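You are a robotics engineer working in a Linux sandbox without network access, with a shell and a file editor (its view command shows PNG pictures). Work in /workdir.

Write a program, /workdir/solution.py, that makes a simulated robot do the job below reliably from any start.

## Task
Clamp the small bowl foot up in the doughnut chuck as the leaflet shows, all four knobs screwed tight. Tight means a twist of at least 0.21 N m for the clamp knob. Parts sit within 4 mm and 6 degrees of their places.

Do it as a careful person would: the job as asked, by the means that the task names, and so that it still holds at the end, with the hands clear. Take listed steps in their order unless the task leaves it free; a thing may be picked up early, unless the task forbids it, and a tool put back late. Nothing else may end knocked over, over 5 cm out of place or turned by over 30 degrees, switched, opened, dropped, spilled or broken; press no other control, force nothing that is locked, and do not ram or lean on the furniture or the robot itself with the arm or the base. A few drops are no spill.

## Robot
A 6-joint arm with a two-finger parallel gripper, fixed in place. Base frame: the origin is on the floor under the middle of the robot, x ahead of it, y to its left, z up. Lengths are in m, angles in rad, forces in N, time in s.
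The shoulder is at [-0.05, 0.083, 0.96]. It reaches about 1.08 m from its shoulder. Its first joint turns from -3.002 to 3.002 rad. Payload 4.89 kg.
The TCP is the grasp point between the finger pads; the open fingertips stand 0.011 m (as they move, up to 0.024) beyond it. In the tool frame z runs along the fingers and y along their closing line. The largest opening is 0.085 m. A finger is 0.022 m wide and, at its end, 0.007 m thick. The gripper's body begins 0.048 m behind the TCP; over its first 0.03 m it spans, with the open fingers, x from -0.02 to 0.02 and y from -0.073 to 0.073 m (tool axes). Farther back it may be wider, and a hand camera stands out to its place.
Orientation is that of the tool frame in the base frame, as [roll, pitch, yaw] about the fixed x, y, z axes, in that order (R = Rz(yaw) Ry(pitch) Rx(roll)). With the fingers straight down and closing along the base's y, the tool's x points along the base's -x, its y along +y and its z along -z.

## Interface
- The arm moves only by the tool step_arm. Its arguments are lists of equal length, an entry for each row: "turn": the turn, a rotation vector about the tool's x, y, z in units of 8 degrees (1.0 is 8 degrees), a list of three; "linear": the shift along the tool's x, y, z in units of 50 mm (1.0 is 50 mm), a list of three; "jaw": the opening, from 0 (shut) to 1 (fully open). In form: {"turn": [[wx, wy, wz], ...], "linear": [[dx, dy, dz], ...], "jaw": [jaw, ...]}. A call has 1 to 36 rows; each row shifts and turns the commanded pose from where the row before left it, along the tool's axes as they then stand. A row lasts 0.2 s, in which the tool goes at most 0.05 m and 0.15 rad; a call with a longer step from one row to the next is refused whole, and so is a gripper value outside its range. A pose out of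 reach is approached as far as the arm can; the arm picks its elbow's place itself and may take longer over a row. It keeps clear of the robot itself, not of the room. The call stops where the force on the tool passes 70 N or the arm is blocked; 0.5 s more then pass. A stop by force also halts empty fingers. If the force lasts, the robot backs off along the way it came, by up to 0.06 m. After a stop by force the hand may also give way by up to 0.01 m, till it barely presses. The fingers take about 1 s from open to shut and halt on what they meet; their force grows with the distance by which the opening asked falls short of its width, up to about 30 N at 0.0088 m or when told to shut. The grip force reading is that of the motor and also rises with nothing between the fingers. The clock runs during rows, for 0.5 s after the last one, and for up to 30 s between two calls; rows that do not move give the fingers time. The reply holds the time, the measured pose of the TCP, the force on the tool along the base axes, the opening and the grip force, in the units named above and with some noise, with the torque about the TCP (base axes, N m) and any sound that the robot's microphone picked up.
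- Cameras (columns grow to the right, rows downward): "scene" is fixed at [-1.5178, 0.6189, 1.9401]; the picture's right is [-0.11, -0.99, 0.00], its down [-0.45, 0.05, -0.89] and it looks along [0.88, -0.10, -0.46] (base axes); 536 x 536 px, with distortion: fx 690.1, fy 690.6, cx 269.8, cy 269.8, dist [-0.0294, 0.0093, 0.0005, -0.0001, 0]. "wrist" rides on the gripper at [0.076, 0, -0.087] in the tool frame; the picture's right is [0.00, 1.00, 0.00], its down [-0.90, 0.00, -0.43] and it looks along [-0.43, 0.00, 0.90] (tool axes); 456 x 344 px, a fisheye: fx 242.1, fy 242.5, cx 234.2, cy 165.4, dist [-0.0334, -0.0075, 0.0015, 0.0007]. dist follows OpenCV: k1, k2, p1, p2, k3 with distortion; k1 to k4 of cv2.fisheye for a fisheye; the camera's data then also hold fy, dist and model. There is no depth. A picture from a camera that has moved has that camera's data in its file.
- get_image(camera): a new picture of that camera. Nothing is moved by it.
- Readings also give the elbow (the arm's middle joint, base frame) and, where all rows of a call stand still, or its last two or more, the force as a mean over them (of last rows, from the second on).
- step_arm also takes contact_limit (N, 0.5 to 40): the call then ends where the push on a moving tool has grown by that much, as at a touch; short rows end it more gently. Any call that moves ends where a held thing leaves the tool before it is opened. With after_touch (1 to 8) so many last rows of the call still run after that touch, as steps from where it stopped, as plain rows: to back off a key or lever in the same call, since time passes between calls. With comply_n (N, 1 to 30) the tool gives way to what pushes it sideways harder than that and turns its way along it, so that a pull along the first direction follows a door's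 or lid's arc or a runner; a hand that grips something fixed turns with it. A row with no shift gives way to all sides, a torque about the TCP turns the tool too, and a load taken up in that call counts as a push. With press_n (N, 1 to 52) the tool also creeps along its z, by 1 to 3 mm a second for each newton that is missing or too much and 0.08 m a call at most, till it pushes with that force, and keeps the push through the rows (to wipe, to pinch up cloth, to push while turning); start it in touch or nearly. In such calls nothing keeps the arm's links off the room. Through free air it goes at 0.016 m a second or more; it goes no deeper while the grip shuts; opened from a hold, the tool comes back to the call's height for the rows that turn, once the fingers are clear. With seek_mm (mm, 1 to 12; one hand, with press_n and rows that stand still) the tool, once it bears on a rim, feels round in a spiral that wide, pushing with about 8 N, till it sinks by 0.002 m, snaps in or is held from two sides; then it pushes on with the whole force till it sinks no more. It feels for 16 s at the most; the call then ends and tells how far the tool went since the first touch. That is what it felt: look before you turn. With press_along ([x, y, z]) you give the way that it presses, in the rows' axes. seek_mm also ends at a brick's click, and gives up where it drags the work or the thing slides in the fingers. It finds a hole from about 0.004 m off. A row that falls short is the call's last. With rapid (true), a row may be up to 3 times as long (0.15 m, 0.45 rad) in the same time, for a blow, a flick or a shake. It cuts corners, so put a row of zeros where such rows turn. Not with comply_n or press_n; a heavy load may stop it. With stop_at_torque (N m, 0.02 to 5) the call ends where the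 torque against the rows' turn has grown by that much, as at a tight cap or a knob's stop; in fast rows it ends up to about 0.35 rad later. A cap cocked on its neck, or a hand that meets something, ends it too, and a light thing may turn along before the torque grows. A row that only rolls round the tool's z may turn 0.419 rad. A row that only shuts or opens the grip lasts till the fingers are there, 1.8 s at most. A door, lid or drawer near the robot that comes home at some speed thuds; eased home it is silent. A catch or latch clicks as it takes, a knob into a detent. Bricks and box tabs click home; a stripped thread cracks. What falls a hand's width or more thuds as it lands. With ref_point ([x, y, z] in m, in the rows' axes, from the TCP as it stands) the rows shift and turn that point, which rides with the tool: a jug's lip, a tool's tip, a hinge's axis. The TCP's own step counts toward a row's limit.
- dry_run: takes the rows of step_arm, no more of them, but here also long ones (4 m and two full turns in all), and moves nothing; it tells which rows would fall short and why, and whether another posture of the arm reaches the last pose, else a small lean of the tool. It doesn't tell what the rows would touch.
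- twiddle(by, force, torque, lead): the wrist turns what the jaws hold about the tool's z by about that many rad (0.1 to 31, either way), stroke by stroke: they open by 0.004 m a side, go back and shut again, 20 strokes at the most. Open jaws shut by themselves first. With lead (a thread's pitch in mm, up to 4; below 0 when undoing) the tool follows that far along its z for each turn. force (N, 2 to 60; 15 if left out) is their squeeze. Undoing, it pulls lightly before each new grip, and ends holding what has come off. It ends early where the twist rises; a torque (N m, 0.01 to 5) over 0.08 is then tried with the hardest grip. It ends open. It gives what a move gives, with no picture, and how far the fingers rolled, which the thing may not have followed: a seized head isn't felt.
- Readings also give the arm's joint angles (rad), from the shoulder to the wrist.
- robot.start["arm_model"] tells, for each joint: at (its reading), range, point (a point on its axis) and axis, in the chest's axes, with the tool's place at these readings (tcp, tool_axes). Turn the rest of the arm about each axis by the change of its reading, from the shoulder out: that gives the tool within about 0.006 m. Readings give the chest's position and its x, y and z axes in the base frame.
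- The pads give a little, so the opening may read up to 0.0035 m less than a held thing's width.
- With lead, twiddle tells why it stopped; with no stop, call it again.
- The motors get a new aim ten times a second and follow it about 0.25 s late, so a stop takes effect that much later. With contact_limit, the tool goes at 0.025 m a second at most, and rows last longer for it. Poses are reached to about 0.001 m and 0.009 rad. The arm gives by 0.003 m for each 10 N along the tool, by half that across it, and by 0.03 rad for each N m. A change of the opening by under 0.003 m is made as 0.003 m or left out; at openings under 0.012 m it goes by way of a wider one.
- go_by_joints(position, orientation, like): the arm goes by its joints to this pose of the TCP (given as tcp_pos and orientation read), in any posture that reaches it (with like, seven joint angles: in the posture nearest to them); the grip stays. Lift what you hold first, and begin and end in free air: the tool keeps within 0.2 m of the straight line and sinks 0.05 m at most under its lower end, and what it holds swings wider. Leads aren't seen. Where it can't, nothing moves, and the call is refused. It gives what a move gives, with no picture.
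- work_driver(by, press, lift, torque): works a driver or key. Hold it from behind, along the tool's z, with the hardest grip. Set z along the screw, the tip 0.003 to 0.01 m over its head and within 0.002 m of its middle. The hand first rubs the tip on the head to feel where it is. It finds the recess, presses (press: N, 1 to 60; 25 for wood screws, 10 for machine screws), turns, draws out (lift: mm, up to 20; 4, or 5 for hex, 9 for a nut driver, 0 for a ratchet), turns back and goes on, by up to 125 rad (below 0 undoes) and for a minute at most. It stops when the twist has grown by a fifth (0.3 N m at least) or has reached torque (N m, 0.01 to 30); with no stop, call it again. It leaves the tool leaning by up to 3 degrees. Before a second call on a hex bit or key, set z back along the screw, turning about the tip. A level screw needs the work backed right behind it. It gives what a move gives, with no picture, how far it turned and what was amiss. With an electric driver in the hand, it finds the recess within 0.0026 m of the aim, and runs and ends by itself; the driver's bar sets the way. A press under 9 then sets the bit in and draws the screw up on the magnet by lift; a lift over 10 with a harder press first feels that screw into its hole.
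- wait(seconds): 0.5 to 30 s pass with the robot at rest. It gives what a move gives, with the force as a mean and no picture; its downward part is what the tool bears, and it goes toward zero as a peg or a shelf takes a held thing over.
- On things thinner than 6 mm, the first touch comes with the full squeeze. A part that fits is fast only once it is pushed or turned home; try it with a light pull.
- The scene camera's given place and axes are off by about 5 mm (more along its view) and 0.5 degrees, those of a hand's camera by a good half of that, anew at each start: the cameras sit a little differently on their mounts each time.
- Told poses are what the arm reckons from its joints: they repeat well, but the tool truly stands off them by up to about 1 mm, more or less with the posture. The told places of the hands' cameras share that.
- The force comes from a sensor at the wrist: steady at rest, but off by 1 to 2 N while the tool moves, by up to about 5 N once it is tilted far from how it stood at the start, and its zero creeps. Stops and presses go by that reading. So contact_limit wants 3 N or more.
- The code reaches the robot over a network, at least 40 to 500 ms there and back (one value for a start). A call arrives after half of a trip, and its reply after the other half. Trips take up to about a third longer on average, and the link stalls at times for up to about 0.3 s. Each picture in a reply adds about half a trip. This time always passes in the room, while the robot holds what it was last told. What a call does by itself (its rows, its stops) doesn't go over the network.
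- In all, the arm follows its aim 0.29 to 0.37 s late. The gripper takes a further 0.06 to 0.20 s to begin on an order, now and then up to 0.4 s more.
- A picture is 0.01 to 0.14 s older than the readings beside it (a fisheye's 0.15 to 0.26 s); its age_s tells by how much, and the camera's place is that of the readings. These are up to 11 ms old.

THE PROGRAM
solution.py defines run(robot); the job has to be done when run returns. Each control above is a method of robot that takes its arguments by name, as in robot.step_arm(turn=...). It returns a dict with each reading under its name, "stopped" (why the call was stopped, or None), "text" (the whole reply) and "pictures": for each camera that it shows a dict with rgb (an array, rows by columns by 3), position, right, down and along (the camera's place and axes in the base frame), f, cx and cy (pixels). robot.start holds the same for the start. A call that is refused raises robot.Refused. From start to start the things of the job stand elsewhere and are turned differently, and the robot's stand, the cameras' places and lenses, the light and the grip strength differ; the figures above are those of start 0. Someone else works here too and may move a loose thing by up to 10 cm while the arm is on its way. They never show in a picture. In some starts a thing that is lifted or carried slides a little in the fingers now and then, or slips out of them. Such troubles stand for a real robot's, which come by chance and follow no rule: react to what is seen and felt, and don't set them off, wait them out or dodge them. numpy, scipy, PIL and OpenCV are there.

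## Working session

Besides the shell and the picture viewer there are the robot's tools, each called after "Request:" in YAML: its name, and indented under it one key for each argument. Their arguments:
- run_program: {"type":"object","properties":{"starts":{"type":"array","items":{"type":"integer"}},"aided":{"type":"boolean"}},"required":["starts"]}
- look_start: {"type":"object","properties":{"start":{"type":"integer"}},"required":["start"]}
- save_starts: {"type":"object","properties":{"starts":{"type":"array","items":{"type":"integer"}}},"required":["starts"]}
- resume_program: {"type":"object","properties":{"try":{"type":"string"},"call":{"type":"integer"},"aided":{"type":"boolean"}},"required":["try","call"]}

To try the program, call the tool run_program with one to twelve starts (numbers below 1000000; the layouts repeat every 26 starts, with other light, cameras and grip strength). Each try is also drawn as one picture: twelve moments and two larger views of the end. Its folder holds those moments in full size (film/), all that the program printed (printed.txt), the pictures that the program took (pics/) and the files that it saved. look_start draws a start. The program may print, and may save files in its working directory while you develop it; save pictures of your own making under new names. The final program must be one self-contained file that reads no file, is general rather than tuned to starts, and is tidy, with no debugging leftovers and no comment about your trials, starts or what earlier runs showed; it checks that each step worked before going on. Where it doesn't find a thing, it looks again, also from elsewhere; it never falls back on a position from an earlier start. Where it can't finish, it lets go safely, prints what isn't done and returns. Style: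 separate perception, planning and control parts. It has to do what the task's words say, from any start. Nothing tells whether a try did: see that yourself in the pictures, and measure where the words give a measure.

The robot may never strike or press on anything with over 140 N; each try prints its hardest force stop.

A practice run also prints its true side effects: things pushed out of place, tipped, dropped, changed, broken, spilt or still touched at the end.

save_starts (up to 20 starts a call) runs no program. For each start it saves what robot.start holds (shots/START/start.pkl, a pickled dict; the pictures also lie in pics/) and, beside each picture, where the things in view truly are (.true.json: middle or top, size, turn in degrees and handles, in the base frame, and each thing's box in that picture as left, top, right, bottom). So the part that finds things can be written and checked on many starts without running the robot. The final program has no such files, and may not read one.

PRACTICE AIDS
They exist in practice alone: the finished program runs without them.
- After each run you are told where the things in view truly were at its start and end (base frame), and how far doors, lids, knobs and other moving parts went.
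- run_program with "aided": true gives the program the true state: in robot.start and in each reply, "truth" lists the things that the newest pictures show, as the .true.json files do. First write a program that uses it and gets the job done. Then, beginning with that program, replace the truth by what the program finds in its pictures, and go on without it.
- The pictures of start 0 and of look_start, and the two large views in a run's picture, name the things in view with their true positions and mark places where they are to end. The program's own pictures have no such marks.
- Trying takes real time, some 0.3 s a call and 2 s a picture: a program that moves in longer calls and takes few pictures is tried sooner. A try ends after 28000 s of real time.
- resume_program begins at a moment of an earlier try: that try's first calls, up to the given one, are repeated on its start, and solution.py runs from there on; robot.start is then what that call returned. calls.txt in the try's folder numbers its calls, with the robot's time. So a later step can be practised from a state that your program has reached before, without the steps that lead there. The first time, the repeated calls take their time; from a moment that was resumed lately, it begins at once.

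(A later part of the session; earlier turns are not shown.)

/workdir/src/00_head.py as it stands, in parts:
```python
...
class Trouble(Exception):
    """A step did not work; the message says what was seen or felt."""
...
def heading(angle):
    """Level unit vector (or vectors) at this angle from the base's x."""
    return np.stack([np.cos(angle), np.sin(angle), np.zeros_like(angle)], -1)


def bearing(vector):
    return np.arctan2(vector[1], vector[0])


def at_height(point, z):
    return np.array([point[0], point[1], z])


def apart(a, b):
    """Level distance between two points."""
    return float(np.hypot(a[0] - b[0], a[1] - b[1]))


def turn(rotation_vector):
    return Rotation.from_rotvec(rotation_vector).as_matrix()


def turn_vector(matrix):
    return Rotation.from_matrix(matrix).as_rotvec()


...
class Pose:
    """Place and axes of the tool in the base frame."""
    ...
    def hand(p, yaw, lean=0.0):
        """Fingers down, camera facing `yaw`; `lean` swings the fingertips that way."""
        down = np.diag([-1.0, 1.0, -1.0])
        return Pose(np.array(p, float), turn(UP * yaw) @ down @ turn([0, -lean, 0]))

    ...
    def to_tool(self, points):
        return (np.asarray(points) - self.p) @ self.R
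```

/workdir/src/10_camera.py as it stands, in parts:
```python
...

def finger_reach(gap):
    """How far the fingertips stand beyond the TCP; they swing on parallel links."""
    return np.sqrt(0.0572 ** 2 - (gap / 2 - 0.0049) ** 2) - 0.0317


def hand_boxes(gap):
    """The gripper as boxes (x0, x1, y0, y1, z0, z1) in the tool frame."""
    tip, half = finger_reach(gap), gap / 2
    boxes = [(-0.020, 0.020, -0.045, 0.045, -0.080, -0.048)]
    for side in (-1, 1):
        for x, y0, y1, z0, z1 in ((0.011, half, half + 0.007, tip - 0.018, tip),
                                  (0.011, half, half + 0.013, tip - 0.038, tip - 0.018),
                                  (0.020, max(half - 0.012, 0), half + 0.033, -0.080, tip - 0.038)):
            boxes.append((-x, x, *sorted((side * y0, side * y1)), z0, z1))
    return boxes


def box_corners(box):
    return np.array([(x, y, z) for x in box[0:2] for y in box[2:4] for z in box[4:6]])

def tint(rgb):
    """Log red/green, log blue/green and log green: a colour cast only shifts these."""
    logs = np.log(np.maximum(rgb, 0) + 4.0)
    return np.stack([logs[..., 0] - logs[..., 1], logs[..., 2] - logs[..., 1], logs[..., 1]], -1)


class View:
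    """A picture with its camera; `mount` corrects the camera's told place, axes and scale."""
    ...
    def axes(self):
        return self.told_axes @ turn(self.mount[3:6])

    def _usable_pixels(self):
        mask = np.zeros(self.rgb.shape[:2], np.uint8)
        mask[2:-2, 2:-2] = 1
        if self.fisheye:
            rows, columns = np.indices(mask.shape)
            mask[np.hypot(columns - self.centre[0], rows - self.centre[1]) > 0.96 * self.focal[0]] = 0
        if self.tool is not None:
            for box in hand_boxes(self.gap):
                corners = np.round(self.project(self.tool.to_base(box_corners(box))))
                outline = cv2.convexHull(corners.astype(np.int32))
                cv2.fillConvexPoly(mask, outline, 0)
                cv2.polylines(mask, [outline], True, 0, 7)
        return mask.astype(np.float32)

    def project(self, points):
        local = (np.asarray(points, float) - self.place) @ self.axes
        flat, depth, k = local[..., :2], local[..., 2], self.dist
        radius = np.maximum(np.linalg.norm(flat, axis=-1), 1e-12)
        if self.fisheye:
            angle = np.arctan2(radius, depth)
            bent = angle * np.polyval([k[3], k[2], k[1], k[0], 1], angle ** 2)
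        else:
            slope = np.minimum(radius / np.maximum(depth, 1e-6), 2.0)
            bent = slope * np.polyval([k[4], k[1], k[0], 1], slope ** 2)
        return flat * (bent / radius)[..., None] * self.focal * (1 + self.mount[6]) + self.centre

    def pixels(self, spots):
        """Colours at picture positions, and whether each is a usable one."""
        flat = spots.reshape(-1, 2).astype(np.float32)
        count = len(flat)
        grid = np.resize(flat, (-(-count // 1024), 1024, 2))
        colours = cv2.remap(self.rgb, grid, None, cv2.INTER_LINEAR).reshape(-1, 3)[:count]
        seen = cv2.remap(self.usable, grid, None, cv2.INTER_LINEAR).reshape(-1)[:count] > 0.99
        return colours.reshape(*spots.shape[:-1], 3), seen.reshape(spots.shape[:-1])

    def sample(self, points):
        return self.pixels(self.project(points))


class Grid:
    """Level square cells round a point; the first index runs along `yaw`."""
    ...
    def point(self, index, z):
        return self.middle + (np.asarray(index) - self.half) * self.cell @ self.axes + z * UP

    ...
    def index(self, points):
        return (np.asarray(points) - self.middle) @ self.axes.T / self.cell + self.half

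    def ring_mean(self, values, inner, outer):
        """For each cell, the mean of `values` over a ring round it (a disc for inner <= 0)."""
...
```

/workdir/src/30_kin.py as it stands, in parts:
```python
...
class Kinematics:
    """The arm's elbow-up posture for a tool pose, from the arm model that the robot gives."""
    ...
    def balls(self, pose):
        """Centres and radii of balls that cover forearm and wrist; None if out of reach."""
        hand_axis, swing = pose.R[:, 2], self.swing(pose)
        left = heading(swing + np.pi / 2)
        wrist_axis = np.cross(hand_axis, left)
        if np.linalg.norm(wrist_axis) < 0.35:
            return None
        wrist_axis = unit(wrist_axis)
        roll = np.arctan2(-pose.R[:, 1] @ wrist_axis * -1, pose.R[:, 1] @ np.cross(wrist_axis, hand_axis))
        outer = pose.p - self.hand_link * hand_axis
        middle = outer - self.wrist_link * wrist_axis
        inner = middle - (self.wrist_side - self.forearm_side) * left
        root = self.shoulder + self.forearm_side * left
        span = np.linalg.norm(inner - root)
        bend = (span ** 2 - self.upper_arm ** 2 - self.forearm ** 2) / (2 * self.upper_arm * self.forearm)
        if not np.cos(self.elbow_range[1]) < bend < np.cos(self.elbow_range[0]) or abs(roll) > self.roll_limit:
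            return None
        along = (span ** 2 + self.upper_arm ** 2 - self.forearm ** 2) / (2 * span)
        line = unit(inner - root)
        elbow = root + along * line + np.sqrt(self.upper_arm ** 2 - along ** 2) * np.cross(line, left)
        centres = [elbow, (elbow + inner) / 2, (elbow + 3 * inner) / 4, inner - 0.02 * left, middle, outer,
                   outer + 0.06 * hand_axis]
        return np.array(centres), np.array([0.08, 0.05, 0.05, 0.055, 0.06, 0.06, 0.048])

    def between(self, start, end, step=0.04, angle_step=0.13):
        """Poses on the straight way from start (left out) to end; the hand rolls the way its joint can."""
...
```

View /workdir/view/a.png

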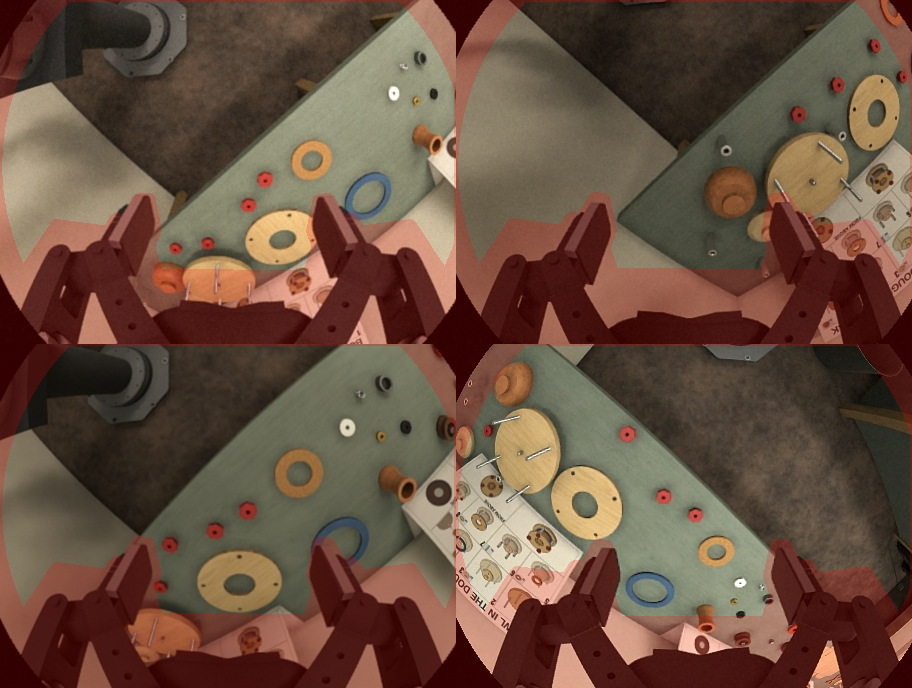

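```bash
cd /workdir; python3 - <<'EOF'
import re
s=open('src/10_camera.py').read()
a=s.index('def finger_reach'); b=s.index('def tint(')
s=s[:a]+'''def finger_reach(gap):
    """How far the fingertips stand beyond the TCP; they swing on parallel links."""
    return np.sqrt(0.0572 ** 2 - (gap / 2 - 0.0049) ** 2) - 0.0318


def hand_boxes(gap):
    """The gripper as boxes (low corner, high corner) in the tool frame."""
    tip, half = finger_reach(gap), gap / 2
    boxes = [((-0.020, -0.045, -0.080), (0.020, 0.045, -0.050))]
    for x, y0, y1, z0, z1 in ((0.011, half, half + 0.007, tip - 0.018, tip),
                              (0.011, half, half + 0.013, tip - 0.038, tip - 0.018),
                              (0.014, half - 0.002, half + 0.028, tip - 0.050, tip - 0.038),
                              (0.020, half - 0.012, half + 0.031, -0.080, tip - 0.050)):
        boxes += [((-x, y0, z0), (x, y1, z1)), ((-x, -y1, z0), (x, -y0, z1))]
    return np.array(boxes)


'''+s[b:]
a=s.index('    def _usable_pixels'); b=s.index('    def project(')
s=s[:a]+'''    def _usable_pixels(self):
        """1 where a pixel shows the room, 0 on the picture's border and on the gripper."""
        height, width = self.rgb.shape[:2]
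        usable = np.zeros((height, width), np.float32)
        usable[2:-2, 2:-2] = 1
        if self.tool is None:
            return usable
        spots = np.moveaxis(np.mgrid[0:width:2, 0:height:2], 0, -1) + 0.5
        hidden = np.linalg.norm(spots - self.centre, axis=-1) > self.focal[0]
        eye, rays = self.tool.to_tool(self.place), self.rays(spots) @ self.tool.R + 1e-12
        margin = 0.0015 if self.mount.any() else 0.004
        for low, high in hand_boxes(self.gap):
            near, far = (low - margin - eye) / rays, (high + margin - eye) / rays
            hidden |= np.minimum(near, far).max(-1) < np.maximum(near, far).min(-1)
        return usable * ~np.kron(hidden.T, np.ones((2, 2), bool))[:height, :width]

    def _bend(self, value):
        """The lens's distortion of an angle (fisheye) or a slope (plain lens)."""
        k = self.dist
        return value * np.polyval([k[3], k[2], k[1], k[0], 1] if self.fisheye else [k[4], k[1], k[0], 1], value ** 2)

    def rays(self, spots):
        flat = (np.asarray(spots, float) - self.centre) / (self.focal * (1 + self.mount[6]))
        bent = np.maximum(np.linalg.norm(flat, axis=-1, keepdims=True), 1e-9)
        straight = bent
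        for _ in range(5):
            straight = straight * bent / self._bend(straight)
        angle = straight if self.fisheye else np.arctan(straight)
        return np.concatenate([flat / bent * np.sin(angle), np.cos(angle)], -1) @ self.axes.T

'''+s[b:]
a=s.index('    def project('); b=s.index('    def pixels(')
s=s[:a]+'''    def project(self, points):
        local = (np.asarray(points, float) - self.place) @ self.axes
        flat, depth = local[..., :2], local[..., 2:]
        radius = np.maximum(np.linalg.norm(flat, axis=-1, keepdims=True), 1e-12)
        angle = np.arctan2(radius, depth)
        bent = self._bend(np.minimum(angle, 1.6) if self.fisheye else np.tan(np.minimum(angle, 1.1)))
        return flat / radius * bent * self.focal * (1 + self.mount[6]) + self.centre

'''+s[b:]
open('src/10_camera.py','w').write(s)
s=open('src/30_kin.py').read()
s=s.replace("np.arctan2(-pose.R[:, 1] @ wrist_axis * -1,","np.arctan2(pose.R[:, 1] @ wrist_axis,")
open('src/30_kin.py','w').write(s)
EOF
cat > src/12_bench.py <<'EOF'


# Tints of the materials, as differences from the bench's green.
WOOD = np.array([0.225, -0.21, 0.35])
RUBBER = np.array([-0.24, 0.37, -0.17])
CORK = np.array([0.36, -0.34, 0.19])
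CHERRY = np.array([0.49, -0.31, -0.15])
RED = np.array([1.0, 0.06, -0.5])


def likeness(shade, material, spread, darkest=-0.6):
    """0 to 1: how well tints (as differences from the bench's) match a material."""
    miss = np.sum((shade[..., :2] - material[:2]) ** 2, -1)
    return np.exp(-miss / (2 * spread ** 2)) * (shade[..., 2] > material[2] + darkest)


def bench_tint(view):
    """Tint of the bench top: the greenest large patch at bench height within the arm's reach."""
    points = Grid(np.zeros(3), 1.1, 1.1, 0.006).points(BENCH_Z)
    colours, seen = view.sample(points)
    tints = tint(cv2.blur(colours, (3, 3)))
    tints = tints[ndimage.binary_erosion(seen) & (tints[..., 2] > 3.7) & (tints[..., 1] < 0.05)
                  & (np.linalg.norm(points[..., :2], axis=-1) > 0.35)]
    if len(tints) < 500:
        return None
    warmth = tints[:, 0] + 0.5 * tints[:, 1]
    middle = np.median(tints[warmth <= np.percentile(warmth, 12)], 0)
    for _ in range(6):
        miss = np.linalg.norm(tints[:, :2] - middle[:2], axis=1)
        middle = np.median(tints[miss <= max(0.04, miss.min())], 0)
    return middle


def spot_chuck(view, bench):
    """Rough middle of the whole wooden disc that is the chuck, and a score from 0 to 1."""
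    grid = Grid(np.zeros(3), 1.15, 1.15, 0.005)
    points = grid.points(BENCH_Z + CHUCK_TOP)
    colours, seen = view.sample(points)
    wood = likeness(tint(cv2.blur(colours, (3, 3))) - bench, WOOD, 0.09) * seen
    score = (0.5 * grid.ring_mean(wood, 0.04, CHUCK_RADIUS) + 0.5 * grid.ring_mean(wood, 0, 0.035)
             - 0.7 * grid.ring_mean(wood, CHUCK_RADIUS + 0.005, CHUCK_RADIUS + 0.03))
    score[np.abs(np.linalg.norm(points[..., :2], axis=-1) - 0.7) > 0.35] = 0
    best = np.unravel_index(score.argmax(), score.shape)
    return points[best], float(score[best])


def bare_bench(view, bench, grid):
    """Cells in which a view shows bare bench, and the cells that it shows at all."""
    colours, seen = view.sample(grid.points(BENCH_Z))
    shade = tint(cv2.blur(colours, (3, 3))) - bench
    return seen & (np.linalg.norm(shade[..., :2], axis=-1) < 0.06) & (np.abs(shade[..., 2] + 0.25) < 0.6), seen


def largest_patch(mask):
    labels, count = ndimage.label(ndimage.binary_opening(mask, iterations=2))
    if count == 0:
        raise Trouble("no bench in view")
    return labels == 1 + np.bincount(labels.ravel())[1:].argmax()


def bench_facing(view, bench, chuck):
    """Yaw that looks straight across the bench: square to its edge on the robot's side."""
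    grid = Grid(chuck, 0.6, 0.6, 0.005)
    cells = np.argwhere(largest_patch(bare_bench(view, bench, grid)[0]))
    points = grid.point(cells, 0.0)
    yaws = bearing(chuck) + np.radians(np.arange(-50, 50, 0.5))
    depths = points @ heading(yaws).T
    fronts = np.percentile(depths, 0.2, axis=0)
    return yaws[np.argmax(np.sum(depths < fronts + 0.02, axis=0))]
EOF
cat > src/05_dims.py <<'EOF'


CHUCK_RADIUS, CHUCK_TOP = 0.100, 0.058
EOF
cat > src/40_arm.py <<'EOF'


# --------------------------------------------------------------------- control

class Arm:
    """Moves the tool through poses and keeps track of the pose last commanded."""

    OPEN = 0.085
    ROWS = 36

    def __init__(self, robot, kinematics):
        self.robot, self.kinematics = robot, kinematics
        self.mount = np.zeros(7)
        self._read(robot.start)
        self.aim, self.jaw = self.pose, min(self.gap / self.OPEN, 1.0)

    def _read(self, reply):
        self.pose = Pose(np.array(reply["tcp_pos"]), Rotation.from_euler("xyz", reply["orientation"]).as_matrix())
        self.force, self.moment = np.array(reply["ft_force"]), np.array(reply["moment"])
        self.gap, self.stopped, self.text = reply["finger_gap"], reply["stopped"], reply["text"]

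    def _rows(self, poses, **options):
        turns, shifts, last = [], [], self.aim
        for pose in poses:
            turns.append((turn_vector(last.R.T @ pose.R) / np.radians(8)).tolist())
            shifts.append((last.to_tool(pose.p) / 0.05).tolist())
            last = pose
        self._read(self.robot.step_arm(turn=turns, linear=shifts, jaw=[self.jaw] * len(poses), **options))
        self.aim = last

    def _mend_aim(self):
        """In free air the tool stands within one motor step of what was commanded."""
        shift, twist = self.pose.p - self.aim.p, turn_vector(self.pose.R @ self.aim.R.T)
        self.aim = Pose(self.pose.p - np.clip(shift, -0.0007, 0.0007),
                        turn(twist - np.clip(twist, -0.006, 0.006)) @ self.aim.R)

    def follow(self, poses):
        """Through these poses in free air, and at rest in the last."""
        poses = list(poses) + [poses[-1]] * 2
        for first in range(0, len(poses), self.ROWS):
            self._rows(poses[first:first + self.ROWS])
            if self.stopped:
                self.aim = self.pose
                raise Trouble(f"the arm was stopped: {self.stopped}")
        self._mend_aim()

    def move(self, pose, step=0.04):
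        self.follow(self.kinematics.between(self.aim, pose, step))

    def look(self):
        picture = self.robot.get_image(camera="wrist")["pictures"]["wrist"]
        return View(picture, self.mount, self.pose, self.gap)
EOF
cat > dev/build.py <<'EOF'
import glob,sys
def source(extra=()):
    return ''.join(open(f).read() for f in sorted(glob.glob('/workdir/src/*.py'))+list(extra))
if __name__=='__main__':
    open('/workdir/solution.py','w').write(source(sys.argv[1:]))
EOF
cat > dev/collect.py <<'EOF'
import pickle
def run(robot):
    K=Kinematics(robot.start); a=Arm(robot,K); shots=[]
    def look(tag):
        d=robot.get_image(camera='wrist'); p=d['pictures']['wrist']
        shots.append(dict(tag=tag,pic=p,p=a.pose.p,R=a.pose.R,gap=a.gap)); return View(p,a.mount,a.pose,a.gap)
    c=[]
    for v in (View(robot.start['pictures']['scene']),View(robot.start['pictures']['wrist'],a.mount,a.pose,a.gap)):
        b=bench_tint(v)
        if b is not None: c.append(spot_chuck(v,b))
    p,sc=max(c,key=lambda x:x[1]); yaw=bearing(p)
    a.move(Pose.hand(at_height(p-0.12*heading(yaw),1.1),yaw)); v=look('first'); b=bench_tint(v); p,sc=spot_chuck(v,b); yaw=bench_facing(v,b,p)
    print('chuck',p,sc,np.degrees(yaw),b)
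    D,L=heading(yaw),heading(yaw+np.pi/2)
    def go(P,yw,tag,lean=0):
        for k in range(40):
            q=Pose.hand(P-0.01*k*heading(bearing(P)),yw,lean)
            if K.balls(q) is not None: break
        a.move(q); return look(tag)
    for i,(l,z) in enumerate([(-.22,1.0),(-0.02,1.0),(.18,1.0),(.38,1.0),(.58,1.0)]):
        go(at_height(p+l*L+0.0*D,z),yaw,'s%d'%i)
    go(at_height(p,1.06),yaw,'c0')
    for i,(dy,z,off) in enumerate([(-1.2,.96,.02),(0,.94,.03),(1.2,.96,.02),(2.4,1.0,0),(-2.4,1.0,0)]):
        go(at_height(p+off*heading(yaw+dy),z),yaw+dy,'c%d'%(i+1))
    go(at_height(p,1.0),yaw,'c6')
    for t in robot.start['truth']:
        P=np.array(t['centre']); n=t['name'].split()[-1]
        if n in('block','pad','bowl','collar','ring','sleeve','knob') and (P-p)@L>-0.27 and (P-p)@D<0.12:
            go(at_height(P,0.93 if apart(P,p)<0.2 else 0.9),yaw,n)
    pickle.dump(dict(shots=shots,truth=robot.start['truth'],chuck=p,yaw=yaw),open('shots.pkl','wb'))
EOF
python3 dev/build.py dev/collect.py; python3 -c "import solution"
```

```text
(no output)
```

Request:
run_program:
  starts: [16,9]
  aided: true

```text
start 16: the program ran to its end; ended at 79 s after 45 calls; force stops 0; side effects: none; picture: runs/008_start16/film.png
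truly, at the start (base frame, m): centring block middle [0.931, 0.362, 0.76], turned -71.0 degrees; rim pad middle [0.294, 0.826, 0.744], turned 66.0 degrees; small tenoned bowl middle [0.606, 0.257, 0.77], turned -50.0 degrees; cork collar middle [0.16, 0.708, 0.744], turned -164.0 degrees; clamp ring middle [0.397, 0.625, 0.746], turned -30.0 degrees; stop sleeve middle [0.686, 0.177, 0.771], turned -39.0 degrees; stop sleeve middle [0.723, 0.111, 0.771], turned -94.0 degrees; stop sleeve middle [0.796, 0.386, 0.771], turned -81.0 degrees; stop sleeve middle [0.735, 0.185, 0.771], turned 170.0 degrees; clamp knob middle [0.485, 0.495, 0.749], turned 150.0 degrees; clamp knob middle [0.461, 0.367, 0.749], turned -79.0 degrees; clamp knob middle [0.269, 0.519, 0.749], turned 126.0 degrees
truly, at the end (base frame, m): centring block middle [0.931, 0.362, 0.76], turned -71.0 degrees; rim pad middle [0.294, 0.826, 0.744], turned 66.0 degrees; small tenoned bowl middle [0.606, 0.257, 0.77], turned -50.0 degrees; cork collar middle [0.16, 0.708, 0.744], turned -164.0 degrees; clamp ring middle [0.397, 0.625, 0.746], turned -30.0 degrees; stop sleeve middle [0.686, 0.177, 0.771], turned -39.0 degrees; stop sleeve middle [0.723, 0.111, 0.771], turned -94.0 degrees; stop sleeve middle [0.796, 0.386, 0.771], turned -81.0 degrees; stop sleeve middle [0.735, 0.185, 0.771], turned 170.0 degrees; clamp knob middle [0.485, 0.495, 0.749], turned 150.0 degrees; clamp knob middle [0.461, 0.367, 0.749], turned -79.0 degrees; clamp knob middle [0.269, 0.519, 0.749], turned 126.0 degrees; shaft guide middle [0.091, 0.822, 0.744], turned -45.0 degrees; mill spring middle [0.027, 0.843, 0.748], turned -45.0 degrees; doughnut chuck leaflet middle [0.704, 0.618, 0.887], turned -45.0 degrees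; brass spacer middle [0.098, 0.899, 0.744], turned -45.0 degrees
chuck [0.58  0.445 0.798] 0.8193570971488953 44.996912608950396 [ 0.01421165 -0.19839382  4.5428767 ]

start 9: the program ran to its end; ended at 78 s after 47 calls; force stops 0; side effects: none; picture: runs/008_start9/film.png
truly, at the start (base frame, m): centring block middle [0.459, -0.881, 0.76], turned 168.0 degrees; rim pad middle [0.925, -0.335, 0.744], turned -41.0 degrees; small tenoned bowl middle [0.352, -0.634, 0.77], turned -143.0 degrees; cork collar middle [0.79, -0.161, 0.744], turned -27.0 degrees; clamp ring middle [0.663, -0.466, 0.746], turned -124.0 degrees; stop sleeve middle [0.31, -0.763, 0.771], turned 78.0 degrees; stop sleeve middle [0.57, -0.681, 0.771], turned -48.0 degrees; stop sleeve middle [0.202, -0.744, 0.771], turned 102.0 degrees; stop sleeve middle [0.352, -0.785, 0.771], turned -137.0 degrees; clamp knob middle [0.449, -0.746, 0.749], turned 22.0 degrees; clamp knob middle [0.687, -0.213, 0.749], turned -11.0 degrees; clamp knob middle [0.644, -0.279, 0.749], turned -17.0 degrees; clamp knob middle [0.51, -0.347, 0.749], turned -129.0 degrees
truly, at the end (base frame, m): centring block middle [0.459, -0.881, 0.76], turned 168.0 degrees; rim pad middle [0.925, -0.335, 0.744], turned -41.0 degrees; small tenoned bowl middle [0.352, -0.634, 0.77], turned -143.0 degrees; cork collar middle [0.79, -0.161, 0.744], turned -27.0 degrees; clamp ring middle [0.663, -0.466, 0.746], turned -124.0 degrees; stop sleeve middle [0.31, -0.763, 0.771], turned 78.0 degrees; stop sleeve middle [0.57, -0.681, 0.771], turned -48.0 degrees; stop sleeve middle [0.202, -0.744, 0.771], turned 102.0 degrees; stop sleeve middle [0.352, -0.785, 0.771], turned -137.0 degrees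; clamp knob middle [0.449, -0.746, 0.749], turned 22.0 degrees; clamp knob middle [0.687, -0.213, 0.749], turned -11.0 degrees; clamp knob middle [0.644, -0.279, 0.749], turned -17.0 degrees; clamp knob middle [0.51, -0.347, 0.749], turned -129.0 degrees; doughnut chuck leaflet middle [0.696, -0.694, 0.887], turned -135.0 degrees
chuck [ 0.515 -0.585  0.798] 0.7913045287132263 -45.14118525790134 [-0.05638504 -0.17601633  4.816904  ]
```

```bash
cd /workdir; cat > dev/m2.py <<'EOF'
import pickle,cv2,sys,numpy as np
d=pickle.load(open(sys.argv[1]+'/shots.pkl','rb')); S=d['shots'] if isinstance(d,dict) else d
sel=sys.argv[4:]
L=[]
for i,s in enumerate(S):
    if not sel or s['tag'] in sel or str(i) in sel:
        im=np.ascontiguousarray(s['pic']['rgb'][::-1,::-1,::-1]); sc=float(sys.argv[3])
        im=cv2.resize(im,None,fx=sc,fy=sc,interpolation=cv2.INTER_CUBIC if sc>1 else cv2.INTER_AREA); cv2.putText(im,'%d %s'%(i,s['tag']),(5,15),0,.5,(0,255,255),1); L.append(im)
n=int(sys.argv[2])
while len(L)%n:L.append(np.zeros_like(L[0]))
cv2.imwrite('view/a.png',np.vstack([np.hstack(L[i:i+n]) for i in range(0,len(L),n)]))
EOF
python3 dev/m2.py runs/008_start16 4 1 first s0 s1 s2 s3 s4 c0 c1 c2 c3 c4 c5
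```

```text
(no output)
```

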